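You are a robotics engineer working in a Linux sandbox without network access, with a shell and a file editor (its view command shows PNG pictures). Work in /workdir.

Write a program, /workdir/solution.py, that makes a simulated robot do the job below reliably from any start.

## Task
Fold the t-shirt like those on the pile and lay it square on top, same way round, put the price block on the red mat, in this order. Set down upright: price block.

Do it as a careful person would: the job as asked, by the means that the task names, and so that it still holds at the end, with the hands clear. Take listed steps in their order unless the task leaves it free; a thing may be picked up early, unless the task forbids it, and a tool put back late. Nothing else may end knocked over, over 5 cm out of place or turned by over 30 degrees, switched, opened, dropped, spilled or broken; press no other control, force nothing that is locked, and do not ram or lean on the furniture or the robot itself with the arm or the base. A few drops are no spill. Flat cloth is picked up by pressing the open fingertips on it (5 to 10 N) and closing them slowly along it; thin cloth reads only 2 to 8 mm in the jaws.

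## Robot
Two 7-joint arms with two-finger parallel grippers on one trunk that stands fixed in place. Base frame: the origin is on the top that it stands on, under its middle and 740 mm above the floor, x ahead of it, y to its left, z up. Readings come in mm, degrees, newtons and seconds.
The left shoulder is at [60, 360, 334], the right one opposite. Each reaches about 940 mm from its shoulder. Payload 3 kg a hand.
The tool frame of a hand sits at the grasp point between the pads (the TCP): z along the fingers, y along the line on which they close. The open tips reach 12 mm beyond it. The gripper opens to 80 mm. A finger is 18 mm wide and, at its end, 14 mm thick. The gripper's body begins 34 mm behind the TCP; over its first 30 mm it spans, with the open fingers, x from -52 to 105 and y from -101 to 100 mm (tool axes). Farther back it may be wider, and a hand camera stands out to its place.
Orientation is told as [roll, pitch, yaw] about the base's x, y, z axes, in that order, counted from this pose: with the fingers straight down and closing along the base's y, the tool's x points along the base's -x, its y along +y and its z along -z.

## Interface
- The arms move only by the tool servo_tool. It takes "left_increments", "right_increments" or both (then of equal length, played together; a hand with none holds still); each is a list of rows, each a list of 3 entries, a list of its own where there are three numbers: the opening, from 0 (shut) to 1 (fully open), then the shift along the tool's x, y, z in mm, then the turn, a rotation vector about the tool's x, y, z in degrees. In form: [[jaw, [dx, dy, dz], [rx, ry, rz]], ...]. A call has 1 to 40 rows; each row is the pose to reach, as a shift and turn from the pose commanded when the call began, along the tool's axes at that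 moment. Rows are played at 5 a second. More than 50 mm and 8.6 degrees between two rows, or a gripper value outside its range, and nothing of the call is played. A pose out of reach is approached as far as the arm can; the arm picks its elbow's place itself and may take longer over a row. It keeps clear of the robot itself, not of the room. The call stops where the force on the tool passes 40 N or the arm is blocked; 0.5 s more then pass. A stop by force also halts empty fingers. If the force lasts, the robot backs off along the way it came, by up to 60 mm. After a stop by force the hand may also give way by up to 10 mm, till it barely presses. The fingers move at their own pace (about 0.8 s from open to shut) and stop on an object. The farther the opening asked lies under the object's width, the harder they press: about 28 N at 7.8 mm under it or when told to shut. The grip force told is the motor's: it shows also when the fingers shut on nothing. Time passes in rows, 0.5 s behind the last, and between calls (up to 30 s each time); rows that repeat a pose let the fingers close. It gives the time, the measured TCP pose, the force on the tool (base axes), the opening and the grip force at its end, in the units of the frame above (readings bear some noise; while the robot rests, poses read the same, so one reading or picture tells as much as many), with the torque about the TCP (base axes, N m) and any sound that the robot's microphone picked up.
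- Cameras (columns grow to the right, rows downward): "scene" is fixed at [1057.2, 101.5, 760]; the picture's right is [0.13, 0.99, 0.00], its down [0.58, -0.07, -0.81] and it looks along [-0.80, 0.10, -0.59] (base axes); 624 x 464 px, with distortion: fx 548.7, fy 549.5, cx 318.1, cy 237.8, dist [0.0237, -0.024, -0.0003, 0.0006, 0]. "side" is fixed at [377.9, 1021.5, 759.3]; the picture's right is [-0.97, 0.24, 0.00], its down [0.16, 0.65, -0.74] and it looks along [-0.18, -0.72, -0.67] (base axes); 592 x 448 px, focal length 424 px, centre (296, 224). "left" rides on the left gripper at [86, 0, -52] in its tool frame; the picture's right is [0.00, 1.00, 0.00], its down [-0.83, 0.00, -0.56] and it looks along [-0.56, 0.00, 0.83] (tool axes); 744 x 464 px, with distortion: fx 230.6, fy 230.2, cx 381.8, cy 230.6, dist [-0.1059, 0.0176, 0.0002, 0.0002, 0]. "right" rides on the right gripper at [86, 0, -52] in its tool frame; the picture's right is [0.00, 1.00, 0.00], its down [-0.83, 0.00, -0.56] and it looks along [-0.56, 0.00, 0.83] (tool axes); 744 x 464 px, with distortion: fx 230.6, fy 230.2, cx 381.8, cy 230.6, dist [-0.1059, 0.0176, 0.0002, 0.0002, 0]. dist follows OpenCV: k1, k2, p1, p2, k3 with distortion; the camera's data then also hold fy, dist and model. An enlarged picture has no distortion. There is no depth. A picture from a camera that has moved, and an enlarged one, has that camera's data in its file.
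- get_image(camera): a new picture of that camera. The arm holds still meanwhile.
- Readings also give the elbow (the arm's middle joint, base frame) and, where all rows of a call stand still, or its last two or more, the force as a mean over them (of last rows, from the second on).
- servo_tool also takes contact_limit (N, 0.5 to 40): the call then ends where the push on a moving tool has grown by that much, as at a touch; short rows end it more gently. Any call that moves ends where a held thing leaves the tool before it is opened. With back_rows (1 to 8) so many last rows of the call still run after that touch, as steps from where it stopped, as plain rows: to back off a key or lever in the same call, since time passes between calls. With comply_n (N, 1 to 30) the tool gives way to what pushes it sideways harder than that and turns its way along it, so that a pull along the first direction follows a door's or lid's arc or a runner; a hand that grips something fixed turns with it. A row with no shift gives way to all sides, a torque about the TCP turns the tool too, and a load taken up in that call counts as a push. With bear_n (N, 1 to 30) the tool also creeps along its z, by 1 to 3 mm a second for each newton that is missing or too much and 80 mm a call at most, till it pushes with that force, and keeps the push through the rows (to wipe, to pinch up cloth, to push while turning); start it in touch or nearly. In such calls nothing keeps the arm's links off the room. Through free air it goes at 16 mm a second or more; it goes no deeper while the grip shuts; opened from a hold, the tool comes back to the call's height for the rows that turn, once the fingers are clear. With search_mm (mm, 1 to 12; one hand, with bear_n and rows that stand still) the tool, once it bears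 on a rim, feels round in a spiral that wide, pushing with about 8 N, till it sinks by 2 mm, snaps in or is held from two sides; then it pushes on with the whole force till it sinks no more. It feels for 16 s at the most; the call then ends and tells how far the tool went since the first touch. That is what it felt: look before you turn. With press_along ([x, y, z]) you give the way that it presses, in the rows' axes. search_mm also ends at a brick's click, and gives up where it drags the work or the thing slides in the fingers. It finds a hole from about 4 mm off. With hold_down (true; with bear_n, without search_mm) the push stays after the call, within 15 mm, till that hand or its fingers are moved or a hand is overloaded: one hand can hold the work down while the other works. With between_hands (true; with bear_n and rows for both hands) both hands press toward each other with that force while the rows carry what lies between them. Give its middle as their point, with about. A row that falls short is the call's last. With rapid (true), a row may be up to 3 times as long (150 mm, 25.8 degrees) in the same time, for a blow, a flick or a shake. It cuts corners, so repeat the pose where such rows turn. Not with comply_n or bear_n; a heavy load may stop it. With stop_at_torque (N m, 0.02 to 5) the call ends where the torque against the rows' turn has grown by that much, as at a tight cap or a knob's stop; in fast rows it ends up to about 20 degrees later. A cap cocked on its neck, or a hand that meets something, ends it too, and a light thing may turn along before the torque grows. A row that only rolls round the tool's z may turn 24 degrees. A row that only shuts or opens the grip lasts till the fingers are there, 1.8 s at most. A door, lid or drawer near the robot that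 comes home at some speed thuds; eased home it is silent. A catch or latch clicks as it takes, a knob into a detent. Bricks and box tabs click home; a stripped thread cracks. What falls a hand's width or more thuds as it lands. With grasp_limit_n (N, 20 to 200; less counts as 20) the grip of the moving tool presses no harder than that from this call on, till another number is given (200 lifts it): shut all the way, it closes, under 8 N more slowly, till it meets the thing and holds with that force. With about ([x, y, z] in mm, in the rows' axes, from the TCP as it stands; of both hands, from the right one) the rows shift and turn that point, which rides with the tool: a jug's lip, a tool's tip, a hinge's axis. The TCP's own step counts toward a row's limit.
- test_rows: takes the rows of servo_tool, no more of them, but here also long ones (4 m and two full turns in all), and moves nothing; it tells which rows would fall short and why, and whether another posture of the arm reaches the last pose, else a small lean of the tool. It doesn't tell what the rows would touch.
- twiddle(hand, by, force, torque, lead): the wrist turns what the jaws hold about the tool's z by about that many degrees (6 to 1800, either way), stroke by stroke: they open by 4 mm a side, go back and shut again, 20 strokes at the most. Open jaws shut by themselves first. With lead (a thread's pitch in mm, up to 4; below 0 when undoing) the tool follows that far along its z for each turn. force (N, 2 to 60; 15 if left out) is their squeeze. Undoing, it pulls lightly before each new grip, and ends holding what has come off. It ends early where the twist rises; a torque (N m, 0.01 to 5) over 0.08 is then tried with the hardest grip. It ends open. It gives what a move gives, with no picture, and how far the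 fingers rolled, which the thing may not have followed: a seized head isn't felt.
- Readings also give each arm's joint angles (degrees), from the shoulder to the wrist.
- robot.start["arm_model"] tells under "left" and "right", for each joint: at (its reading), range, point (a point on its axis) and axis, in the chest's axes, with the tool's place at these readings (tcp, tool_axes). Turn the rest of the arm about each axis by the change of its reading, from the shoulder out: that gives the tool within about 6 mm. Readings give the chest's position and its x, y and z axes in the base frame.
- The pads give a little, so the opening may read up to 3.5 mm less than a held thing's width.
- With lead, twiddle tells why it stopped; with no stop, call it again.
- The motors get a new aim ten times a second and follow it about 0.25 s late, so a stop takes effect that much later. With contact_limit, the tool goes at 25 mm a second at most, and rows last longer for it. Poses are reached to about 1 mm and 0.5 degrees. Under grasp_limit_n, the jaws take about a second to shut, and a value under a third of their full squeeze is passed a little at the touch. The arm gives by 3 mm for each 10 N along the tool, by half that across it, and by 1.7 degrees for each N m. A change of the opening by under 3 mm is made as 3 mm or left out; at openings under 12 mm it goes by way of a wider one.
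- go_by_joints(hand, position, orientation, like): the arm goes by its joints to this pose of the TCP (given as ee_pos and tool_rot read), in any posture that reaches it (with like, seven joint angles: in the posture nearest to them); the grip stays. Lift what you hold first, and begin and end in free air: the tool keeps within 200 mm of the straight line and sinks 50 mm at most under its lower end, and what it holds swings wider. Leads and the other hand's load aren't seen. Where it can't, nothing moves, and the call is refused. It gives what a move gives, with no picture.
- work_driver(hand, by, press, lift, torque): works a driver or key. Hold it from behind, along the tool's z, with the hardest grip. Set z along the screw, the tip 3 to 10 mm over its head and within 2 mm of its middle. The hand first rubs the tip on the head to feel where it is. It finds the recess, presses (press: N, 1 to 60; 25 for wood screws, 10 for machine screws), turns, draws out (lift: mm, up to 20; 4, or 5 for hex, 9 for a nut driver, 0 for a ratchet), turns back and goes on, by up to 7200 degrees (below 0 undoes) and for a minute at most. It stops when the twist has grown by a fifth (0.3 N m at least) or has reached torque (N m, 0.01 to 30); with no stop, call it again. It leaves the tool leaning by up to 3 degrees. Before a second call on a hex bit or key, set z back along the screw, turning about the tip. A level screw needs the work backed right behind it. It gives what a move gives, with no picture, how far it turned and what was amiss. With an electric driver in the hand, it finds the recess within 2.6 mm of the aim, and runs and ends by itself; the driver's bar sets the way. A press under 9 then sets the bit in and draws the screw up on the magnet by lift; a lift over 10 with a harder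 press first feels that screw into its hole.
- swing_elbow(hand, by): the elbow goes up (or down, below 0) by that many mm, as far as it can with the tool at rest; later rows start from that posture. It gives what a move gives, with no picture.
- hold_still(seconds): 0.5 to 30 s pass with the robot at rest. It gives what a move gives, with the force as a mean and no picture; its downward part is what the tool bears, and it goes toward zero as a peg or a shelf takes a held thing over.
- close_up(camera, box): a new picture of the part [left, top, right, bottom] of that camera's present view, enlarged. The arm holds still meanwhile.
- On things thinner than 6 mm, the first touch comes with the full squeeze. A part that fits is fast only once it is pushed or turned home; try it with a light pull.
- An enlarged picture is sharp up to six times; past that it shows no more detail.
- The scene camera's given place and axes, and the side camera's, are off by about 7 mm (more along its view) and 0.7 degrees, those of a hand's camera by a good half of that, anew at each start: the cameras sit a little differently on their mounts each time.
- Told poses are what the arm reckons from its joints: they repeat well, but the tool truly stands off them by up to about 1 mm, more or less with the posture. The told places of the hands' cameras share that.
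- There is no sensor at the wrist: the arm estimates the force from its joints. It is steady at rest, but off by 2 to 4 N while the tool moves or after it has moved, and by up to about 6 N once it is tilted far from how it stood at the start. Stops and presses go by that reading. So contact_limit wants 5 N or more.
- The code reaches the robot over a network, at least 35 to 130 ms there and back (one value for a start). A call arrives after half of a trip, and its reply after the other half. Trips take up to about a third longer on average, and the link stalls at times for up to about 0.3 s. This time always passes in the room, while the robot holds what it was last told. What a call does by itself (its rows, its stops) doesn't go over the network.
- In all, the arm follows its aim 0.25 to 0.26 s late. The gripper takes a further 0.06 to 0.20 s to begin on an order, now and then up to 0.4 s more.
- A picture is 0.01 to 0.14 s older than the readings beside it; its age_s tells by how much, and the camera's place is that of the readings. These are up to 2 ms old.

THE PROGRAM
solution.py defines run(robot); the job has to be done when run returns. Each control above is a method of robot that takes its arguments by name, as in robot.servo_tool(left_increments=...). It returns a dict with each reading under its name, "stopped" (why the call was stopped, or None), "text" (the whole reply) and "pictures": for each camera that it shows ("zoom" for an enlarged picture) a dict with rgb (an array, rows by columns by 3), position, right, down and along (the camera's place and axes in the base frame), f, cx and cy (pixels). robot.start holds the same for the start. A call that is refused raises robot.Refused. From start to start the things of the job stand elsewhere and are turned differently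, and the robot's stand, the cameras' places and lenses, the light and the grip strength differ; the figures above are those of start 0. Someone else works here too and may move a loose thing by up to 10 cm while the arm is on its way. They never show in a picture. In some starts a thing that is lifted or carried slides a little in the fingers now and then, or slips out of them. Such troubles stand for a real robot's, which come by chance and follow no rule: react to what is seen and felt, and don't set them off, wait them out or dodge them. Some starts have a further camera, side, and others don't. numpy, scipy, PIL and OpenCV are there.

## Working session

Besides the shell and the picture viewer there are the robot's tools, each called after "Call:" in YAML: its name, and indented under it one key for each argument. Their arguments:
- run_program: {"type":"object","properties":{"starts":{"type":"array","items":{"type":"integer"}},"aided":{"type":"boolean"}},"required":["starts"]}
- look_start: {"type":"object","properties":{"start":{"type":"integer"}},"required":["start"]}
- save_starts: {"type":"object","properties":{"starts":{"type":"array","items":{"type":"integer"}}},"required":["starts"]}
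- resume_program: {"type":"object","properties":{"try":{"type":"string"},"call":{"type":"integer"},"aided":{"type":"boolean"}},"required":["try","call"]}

Start 0 reads:
clock: 0.0
left_ee_pos: [460.8, 475.3, 338.9]
left_tool_rot: [0.0, 0.0, 0.0]
left_contact_force: [0.0, 0.0, 0.0]
left_ft_torque: [0.0, 0.0, 0.0]
left_finger_gap: 79.9
left_grip_force: 0.1
left_joint angles: [-14.9, -23.1, -1.1, 141.6, -0.5, 61.4, -15.6]
left_elbow: [13.0, 349.1, 656.6]
right_ee_pos: [476.9, 89.9, 363.2]
right_tool_rot: [0.0, 0.0, 0.0]
right_contact_force: [0.0, 0.0, 0.0]
right_ft_torque: [0.0, 0.0, 0.0]
right_finger_gap: 79.9
right_grip_force: 0.1
right_joint angles: [7.4, 13.7, 43.8, 100.6, -10.0, 69.7, 53.9]
right_elbow: [184.0, -286.1, 626.9]
chest position: [0.0, -0.0, 334.0]
chest axes: [[1.0, -0.0002, 0.0], [0.0002, 1.0, 0.0], [0.0, 0.0, 1.0]]
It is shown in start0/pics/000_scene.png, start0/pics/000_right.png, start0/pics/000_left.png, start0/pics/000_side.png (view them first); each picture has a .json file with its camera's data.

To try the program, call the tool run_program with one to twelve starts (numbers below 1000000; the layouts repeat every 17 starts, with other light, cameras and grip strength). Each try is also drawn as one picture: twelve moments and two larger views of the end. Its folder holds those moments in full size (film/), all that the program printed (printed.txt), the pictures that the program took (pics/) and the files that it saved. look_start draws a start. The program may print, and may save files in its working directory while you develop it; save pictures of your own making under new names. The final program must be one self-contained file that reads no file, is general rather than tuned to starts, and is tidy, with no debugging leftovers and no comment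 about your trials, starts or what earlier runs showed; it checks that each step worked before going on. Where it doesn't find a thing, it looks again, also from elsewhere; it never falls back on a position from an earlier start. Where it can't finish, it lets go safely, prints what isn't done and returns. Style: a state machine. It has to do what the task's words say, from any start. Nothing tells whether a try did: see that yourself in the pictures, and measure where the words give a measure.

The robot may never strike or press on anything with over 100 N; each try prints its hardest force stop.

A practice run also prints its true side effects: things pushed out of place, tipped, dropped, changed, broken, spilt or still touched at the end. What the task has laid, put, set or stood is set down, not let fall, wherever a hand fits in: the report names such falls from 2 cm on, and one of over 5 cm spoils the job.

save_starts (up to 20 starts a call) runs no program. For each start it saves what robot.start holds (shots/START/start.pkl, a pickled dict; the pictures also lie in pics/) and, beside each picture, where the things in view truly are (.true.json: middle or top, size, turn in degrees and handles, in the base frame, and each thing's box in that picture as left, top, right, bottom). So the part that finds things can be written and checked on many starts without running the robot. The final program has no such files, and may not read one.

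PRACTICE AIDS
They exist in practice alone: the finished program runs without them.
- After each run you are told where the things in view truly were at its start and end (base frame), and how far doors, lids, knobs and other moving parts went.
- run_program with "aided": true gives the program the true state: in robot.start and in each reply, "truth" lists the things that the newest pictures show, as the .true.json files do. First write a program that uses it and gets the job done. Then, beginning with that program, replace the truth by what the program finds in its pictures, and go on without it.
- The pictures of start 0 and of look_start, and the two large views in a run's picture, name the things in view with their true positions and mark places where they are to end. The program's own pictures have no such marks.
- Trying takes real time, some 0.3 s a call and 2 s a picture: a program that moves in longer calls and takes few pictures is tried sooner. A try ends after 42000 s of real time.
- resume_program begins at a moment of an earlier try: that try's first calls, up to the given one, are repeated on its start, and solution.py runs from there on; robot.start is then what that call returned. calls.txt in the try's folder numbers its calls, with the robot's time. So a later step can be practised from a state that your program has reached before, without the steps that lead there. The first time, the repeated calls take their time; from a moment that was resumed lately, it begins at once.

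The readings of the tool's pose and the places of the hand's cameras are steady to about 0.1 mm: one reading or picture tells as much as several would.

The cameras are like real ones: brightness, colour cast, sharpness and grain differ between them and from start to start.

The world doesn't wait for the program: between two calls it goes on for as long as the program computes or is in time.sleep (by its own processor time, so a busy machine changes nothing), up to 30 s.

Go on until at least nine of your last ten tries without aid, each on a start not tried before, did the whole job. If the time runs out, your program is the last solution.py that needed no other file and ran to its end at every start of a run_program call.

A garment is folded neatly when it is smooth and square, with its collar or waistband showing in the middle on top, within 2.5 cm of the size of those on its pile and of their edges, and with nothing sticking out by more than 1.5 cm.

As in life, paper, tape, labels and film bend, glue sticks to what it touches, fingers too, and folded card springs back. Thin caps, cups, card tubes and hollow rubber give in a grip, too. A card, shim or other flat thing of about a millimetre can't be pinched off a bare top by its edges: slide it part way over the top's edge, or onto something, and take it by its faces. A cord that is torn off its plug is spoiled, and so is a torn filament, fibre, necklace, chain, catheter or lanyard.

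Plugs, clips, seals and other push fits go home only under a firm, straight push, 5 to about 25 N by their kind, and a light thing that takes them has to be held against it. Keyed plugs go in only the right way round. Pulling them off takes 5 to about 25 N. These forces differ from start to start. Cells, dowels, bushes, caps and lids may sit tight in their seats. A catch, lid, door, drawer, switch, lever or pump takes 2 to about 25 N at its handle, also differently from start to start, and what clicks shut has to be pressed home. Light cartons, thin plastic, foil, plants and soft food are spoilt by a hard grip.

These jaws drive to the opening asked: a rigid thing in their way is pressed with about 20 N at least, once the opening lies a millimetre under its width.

```bash
cd /workdir; ls -laR . | head -50; for f in start0/pics/*.json; do echo $f; cat $f; echo; done; nproc; free -g; python3 -c "import cv2, scipy, numpy; print(cv2.__version__, scipy.__version__, numpy.__version__)"; pip list 2>/dev/null
```

```text
.:
total 16
drwxr-xr-x  4 agent agent 4096 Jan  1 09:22 .
drwxr-xr-x 22 root  root  4096 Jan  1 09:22 ..
drwxr-xr-x  2 agent agent 4096 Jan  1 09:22 pics
drwxr-xr-x  3 agent agent 4096 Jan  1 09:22 start0

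./pics:
total 8
drwxr-xr-x 2 agent agent 4096 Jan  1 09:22 .
drwxr-xr-x 4 agent agent 4096 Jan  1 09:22 ..

./start0:
total 12
drwxr-xr-x 3 agent agent 4096 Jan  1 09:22 .
drwxr-xr-x 4 agent agent 4096 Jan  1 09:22 ..
drwxr-xr-x 2 agent agent 4096 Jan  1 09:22 pics

./start0/pics:
total 1656
drwxr-xr-x 2 agent agent   4096 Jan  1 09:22 .
drwxr-xr-x 3 agent agent   4096 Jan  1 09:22 ..
-rw-r--r-- 1 agent agent    270 Jan  1  1970 000_left.json
-rw-r--r-- 1 agent agent 473376 Jan  1  1970 000_left.png
-rw-r--r-- 1 agent agent    271 Jan  1  1970 000_right.json
-rw-r--r-- 1 agent agent 406554 Jan  1  1970 000_right.png
-rw-r--r-- 1 agent agent    272 Jan  1  1970 000_scene.json
-rw-r--r-- 1 agent agent 413369 Jan  1  1970 000_scene.png
-rw-r--r-- 1 agent agent    195 Jan  1  1970 000_side.json
-rw-r--r-- 1 agent agent 370792 Jan  1  1970 000_side.png
start0/pics/000_left.json
{"position": [374.7, 475.7, 390.2], "right": [0.0007, 1.0, -0.0002], "down": [0.8258, -0.0005, 0.564], "along": [0.5641, -0.0006, -0.8258], "f": 230.6, "cx": 381.8, "cy": 230.6, "fy": 230.2, "dist": [-0.1059, 0.0176, 0.0002, 0.0002, 0], "model": "radial", "age_s": 0.12}
start0/pics/000_right.json
{"position": [390.7, 89.8, 414.8], "right": [0.0004, 1.0, -0.0002], "down": [0.8259, -0.0002, 0.5638], "along": [0.5638, -0.0004, -0.8259], "f": 230.6, "cx": 381.8, "cy": 230.6, "fy": 230.2, "dist": [-0.1059, 0.0176, 0.0002, 0.0002, 0], "model": "radial", "age_s": 0.108}
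start0/pics/000_scene.json
{"position": [1057.2, 101.5, 760.0], "right": [0.1269, 0.9919, 0.0], "down": [0.5812, -0.0743, -0.8104], "along": [-0.8038, 0.1028, -0.5859], "f": 548.7, "cx": 318.1, "cy": 237.8, "fy": 549.5, "dist": [0.0237, -0.024, -0.0003, 0.0006, 0], "model": "radial", "age_s": 0.11}
start0/pics/000_side.json
{"position": [377.9, 1021.5, 759.3], "right": [-0.9712, 0.2383, 0.0], "down": [0.1601, 0.6527, -0.7405], "along": [-0.1765, -0.7192, -0.672], "f": 423.9, "cx": 296.0, "cy": 224.0, "age_s": 0.118}
2
               total        used        free      shared  buff/cache   available
Mem:               3           0           3           0           0           3
Swap:              0           0           0
4.12.0 1.16.1 2.3.5
```

View /workdir/start0/pics/000_scene.png

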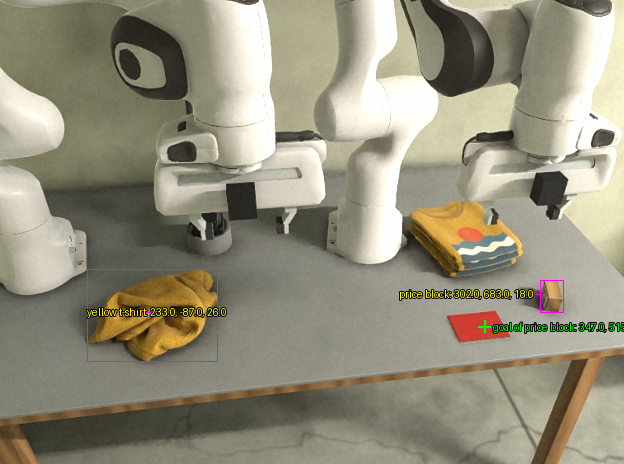

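View /workdir/start0/pics/000_side.png

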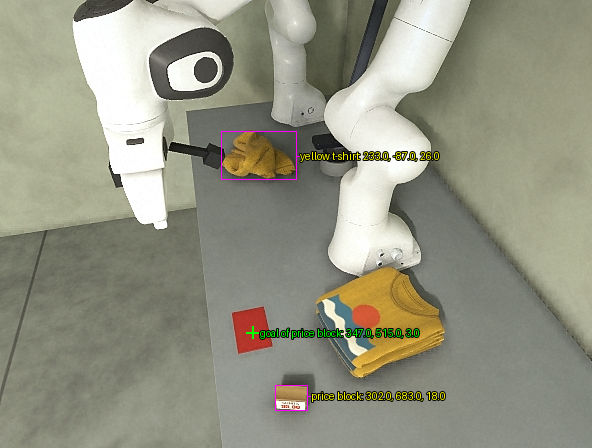

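View /workdir/start0/pics/000_left.png

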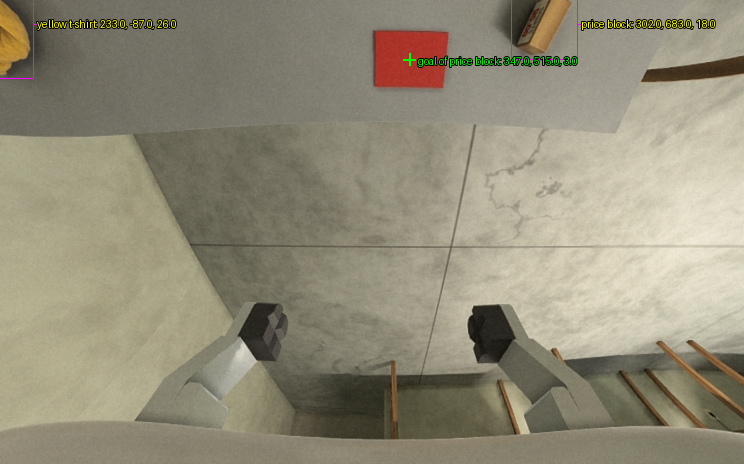

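View /workdir/start0/pics/000_right.png

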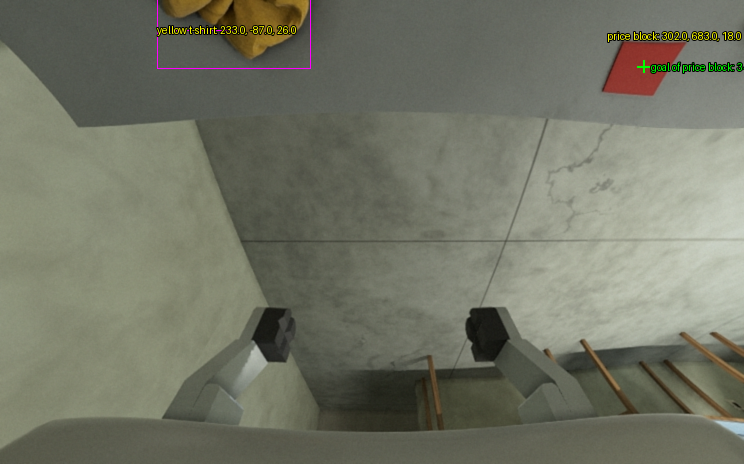

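Call:
save_starts:
  starts: [0,1,2,3,4,5,6,7,8,9,10,11,12,13,14,15,16]

```text
shots/0: start.pkl, pics/000_scene.true.json, pics/000_right.true.json, pics/000_left.true.json, pics/000_side.true.json
shots/1: start.pkl, pics/000_scene.true.json, pics/000_right.true.json, pics/000_left.true.json, pics/000_side.true.json
shots/2: start.pkl, pics/000_scene.true.json, pics/000_right.true.json, pics/000_left.true.json, pics/000_side.true.json
shots/3: start.pkl, pics/000_scene.true.json, pics/000_right.true.json, pics/000_left.true.json, pics/000_side.true.json
shots/4: start.pkl, pics/000_scene.true.json, pics/000_right.true.json, pics/000_left.true.json, pics/000_side.true.json
shots/5: start.pkl, pics/000_scene.true.json, pics/000_right.true.json, pics/000_left.true.json, pics/000_side.true.json
shots/6: start.pkl, pics/000_scene.true.json, pics/000_right.true.json, pics/000_left.true.json, pics/000_side.true.json
shots/7: start.pkl, pics/000_scene.true.json, pics/000_right.true.json, pics/000_left.true.json, pics/000_side.true.json
shots/8: start.pkl, pics/000_scene.true.json, pics/000_right.true.json, pics/000_left.true.json, pics/000_side.true.json
shots/9: start.pkl, pics/000_scene.true.json, pics/000_right.true.json, pics/000_left.true.json, pics/000_side.true.json
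shots/10: start.pkl, pics/000_scene.true.json, pics/000_right.true.json, pics/000_left.true.json, pics/000_side.true.json
shots/11: start.pkl, pics/000_scene.true.json, pics/000_right.true.json, pics/000_left.true.json, pics/000_side.true.json
shots/12: start.pkl, pics/000_scene.true.json, pics/000_right.true.json, pics/000_left.true.json, pics/000_side.true.json
shots/13: start.pkl, pics/000_scene.true.json, pics/000_right.true.json, pics/000_left.true.json, pics/000_side.true.json
shots/14: start.pkl, pics/000_scene.true.json, pics/000_right.true.json, pics/000_left.true.json, pics/000_side.true.json
shots/15: start.pkl, pics/000_scene.true.json, pics/000_right.true.json, pics/000_left.true.json, pics/000_side.true.json
shots/16: start.pkl, pics/000_scene.true.json, pics/000_right.true.json, pics/000_left.true.json, pics/000_side.true.json
```

```bash
cd /workdir; ls shots/0 shots/0/pics; cat shots/0/pics/000_scene.true.json; echo; cat shots/0/pics/000_side.true.json; python3 -c "
import pickle, numpy as np
d=pickle.load(open('shots/0/start.pkl','rb'))
for k,v in d.items():
    if k=='pictures':
        for c,p in v.items(): print(c,{a:(b if a!='rgb' else b.shape) for a,b in p.items()})
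    else: print(k,repr(v))
"
python3 -c "
import cv2, numpy as np
for nm,rng in (('a',range(0,6)),('b',range(6,12)),('c',range(12,17))):
    ims=[cv2.resize(cv2.imread(f'shots/{i}/pics/000_scene.png'),(624,464)) for i in rng]
    for i,im in zip(rng,ims): cv2.putText(im,str(i),(10,30),0,1,(0,0,255),2)
    while len(ims)<6: ims.append(np.zeros_like(ims[0]))
    cv2.imwrite(f'/tmp/m_{nm}.png',np.vstack([np.hstack(ims[:3]),np.hstack(ims[3:])]))
"
```

```text
shots/0:
pics
start.pkl

shots/0/pics:
000_left.json
000_left.png
000_left.true.json
000_right.json
000_right.png
000_right.true.json
000_scene.json
000_scene.png
000_scene.true.json
000_side.json
000_side.png
000_side.true.json
{"time_s": 0.0, "things": [{"name": "yellow t-shirt", "centre": [233.0, -87.0, 26.0], "corners": [[348.0, -112.0, 5.0], [289.0, -3.0, 31.0], [126.0, -5.0, 7.0], [210.0, -199.0, 8.0]], "top_z": 73.0, "own_corners": [[215.0, -82.0, 1.0], [254.0, -136.0, 1.0], [279.0, -170.0, 5.0], [161.0, -20.0, 1.0]], "lies_open": 0.24, "neck": [244.0, -201.0, 1.0], "box": [87, 269, 217, 361]}, {"name": "price block", "centre": [302.0, 683.0, 18.0], "size": [56.0, 28.0, 36.0], "yaw": -17.0, "tilt": 0, "foot_top_z": [0.0, 36.0], "box": [540, 280, 563, 312]}, {"name": "red mat", "top": [347.0, 515.0, 3.0], "size": [100.0, 70.0], "yaw": 90.0}]}
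{"time_s": 0.0, "things": [{"name": "yellow t-shirt", "centre": [233.0, -87.0, 26.0], "corners": [[348.0, -112.0, 5.0], [289.0, -3.0, 31.0], [126.0, -5.0, 7.0], [210.0, -199.0, 8.0]], "top_z": 73.0, "own_corners": [[215.0, -82.0, 1.0], [254.0, -136.0, 1.0], [279.0, -170.0, 5.0], [161.0, -20.0, 1.0]], "lies_open": 0.24, "neck": [244.0, -201.0, 1.0], "box": [221, 131, 296, 179]}, {"name": "price block", "centre": [302.0, 683.0, 18.0], "size": [56.0, 28.0, 36.0], "yaw": -17.0, "tilt": 0, "foot_top_z": [0.0, 36.0], "box": [275, 385, 307, 410]}, {"name": "red mat", "top": [347.0, 515.0, 3.0], "size": [100.0, 70.0], "yaw": 90.0}]}stopped None
text 'clock: 0.0\nleft_ee_pos: [460.8, 475.3, 338.9]\nleft_tool_rot: [0.0, 0.0, 0.0]\nleft_contact_force: [0.0, 0.0, 0.0]\nleft_ft_torque: [0.0, 0.0, 0.0]\nleft_finger_gap: 79.9\nleft_grip_force: 0.1\nleft_joint angles: [-14.9, -23.1, -1.1, 141.6, -0.5, 61.4, -15.6]\nleft_elbow: [13.0, 349.1, 656.6]\nright_ee_pos: [476.9, 89.9, 363.2]\nright_tool_rot: [0.0, 0.0, 0.0]\nright_contact_force: [0.0, 0.0, 0.0]\nright_ft_torque: [0.0, 0.0, 0.0]\nright_finger_gap: 79.9\nright_grip_force: 0.1\nright_joint angles: [7.4, 13.7, 43.8, 100.6, -10.0, 69.7, 53.9]\nright_elbow: [184.0, -286.1, 626.9]\nchest position: [0.0, -0.0, 334.0]\nchest axes: [[1.0, -0.0002, 0.0], [0.0002, 1.0, 0.0], [0.0, 0.0, 1.0]]'
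clock 0.0
left_ee_pos [460.8, 475.3, 338.9]
left_tool_rot [0.0, 0.0, 0.0]
left_contact_force [0.0, 0.0, 0.0]
left_ft_torque [0.0, 0.0, 0.0]
left_finger_gap 79.9
left_grip_force 0.1
left_joint angles [-14.9, -23.1, -1.1, 141.6, -0.5, 61.4, -15.6]
left_elbow [13.0, 349.1, 656.6]
right_ee_pos [476.9, 89.9, 363.2]
right_tool_rot [0.0, 0.0, 0.0]
right_contact_force [0.0, 0.0, 0.0]
right_ft_torque [0.0, 0.0, 0.0]
right_finger_gap 79.9
right_grip_force 0.1
right_joint angles [7.4, 13.7, 43.8, 100.6, -10.0, 69.7, 53.9]
right_elbow [184.0, -286.1, 626.9]
chest position [0.0, -0.0, 334.0]
chest axes [[1.0, -0.0002, 0.0], [0.0002, 1.0, 0.0], [0.0, 0.0, 1.0]]
scene {'position': array([1057.2,  101.5,  760. ]), 'right': array([0.1269, 0.9919, 0.    ]), 'down': array([ 0.5812, -0.0743, -0.8104]), 'along': array([-0.8038,  0.1028, -0.5859]), 'f': 548.7, 'cx': 318.1, 'cy': 237.8, 'fy': 549.5, 'dist': array([ 0.0237, -0.024 , -0.0003,  0.0006,  0.    ]), 'model': 'radial', 'age_s': 0.11, 'rgb': (464, 624, 3)}
right {'position': array([390.7,  89.8, 414.8]), 'right': array([ 4.e-04,  1.e+00, -2.e-04]), 'down': array([ 8.259e-01, -2.000e-04,  5.638e-01]), 'along': array([ 5.638e-01, -4.000e-04, -8.259e-01]), 'f': 230.6, 'cx': 381.8, 'cy': 230.6, 'fy': 230.2, 'dist': array([-0.1059,  0.0176,  0.0002,  0.0002,  0.    ]), 'model': 'radial', 'age_s': 0.108, 'rgb': (464, 744, 3)}
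left {'position': array([374.7, 475.7, 390.2]), 'right': array([ 7.e-04,  1.e+00, -2.e-04]), 'down': array([ 8.258e-01, -5.000e-04,  5.640e-01]), 'along': array([ 5.641e-01, -6.000e-04, -8.258e-01]), 'f': 230.6, 'cx': 381.8, 'cy': 230.6, 'fy': 230.2, 'dist': array([-0.1059,  0.0176,  0.0002,  0.0002,  0.    ]), 'model': 'radial', 'age_s': 0.12, 'rgb': (464, 744, 3)}
side {'position': array([ 377.9, 1021.5,  759.3]), 'right': array([-0.9712,  0.2383,  0.    ]), 'down': array([ 0.1601,  0.6527, -0.7405]), 'along': array([-0.1765, -0.7192, -0.672 ]), 'f': 423.9, 'cx': 296.0, 'cy': 224.0, 'age_s': 0.118, 'rgb': (448, 592, 3)}
arm_model {'left': {'at': [-14.86, -23.06, -1.12, 141.64, -0.54, 61.36, -15.63], 'range': [[-164.0, 164.0], [-99.0, 99.0], [-164.0, 164.0], [6.0, 174.0], [-164.0, 164.0], [-33.0, 179.0], [-209.0, 119.0]], 'point': [[60.0, 360.0, 0.0], [60.0, 360.0, 0.0], [-59.6, 328.3, 290.8], [13.3, 349.3, 323.1], [375.8, 451.6, 211.8], [375.8, 451.6, 211.8], [460.6, 475.5, 104.9]], 'axis': [[0.0, 0.0, -1.0], [-0.2565, 0.9665, 0.0], [0.3785, 0.1005, -0.9201], [-0.2739, 0.9617, -0.0077], [-0.8455, -0.237, 0.4784], [-0.2696, 0.963, 0.0005], [-0.0008, -0.0008, 1.0]], 'slides': [False, False, False, False, False, False, False], 'tcp': [460.7, 475.5, 4.9], 'tool_axes': [[-1.0, -0.0002, -0.0008], [-0.0002, 1.0, 0.0008], [0.0008, 0.0008, -1.0]]}, 'right': {'at': [7.41, 13.68, 43.77, 100.6, -10.04, 69.68, 53.86], 'range': [[-164.0, 164.0], [-99.0, 99.0], [-164.0, 164.0], [6.0, 174.0], [-164.0, 164.0], [-33.0, 179.0], [-209.0, 119.0]], 'point': [[60.0, -360.0, 0.0], [60.0, -360.0, 0.0], [134.1, -350.4, 307.1], [184.2, -286.3, 293.0], [424.8, 18.9, 236.1], [424.8, 18.9, 236.1], [476.7, 90.0, 129.1]], 'axis': [[0.0, 0.0, 1.0], [-0.129, 0.9916, 0.0], [0.2346, 0.0305, 0.9716], [-0.7596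, 0.6294, 0.1636], [0.5531, 0.7576, -0.3466], [-0.8076, 0.5897, 0.0002], [0.0002, 0.0006, -1.0]], 'slides': [False, False, False, False, False, False, False], 'tcp': [476.7, 90.1, 29.1], 'tool_axes': [[-1.0, 0.0, -0.0002], [0.0, 1.0, 0.0006], [0.0002, 0.0006, -1.0]]}}
```

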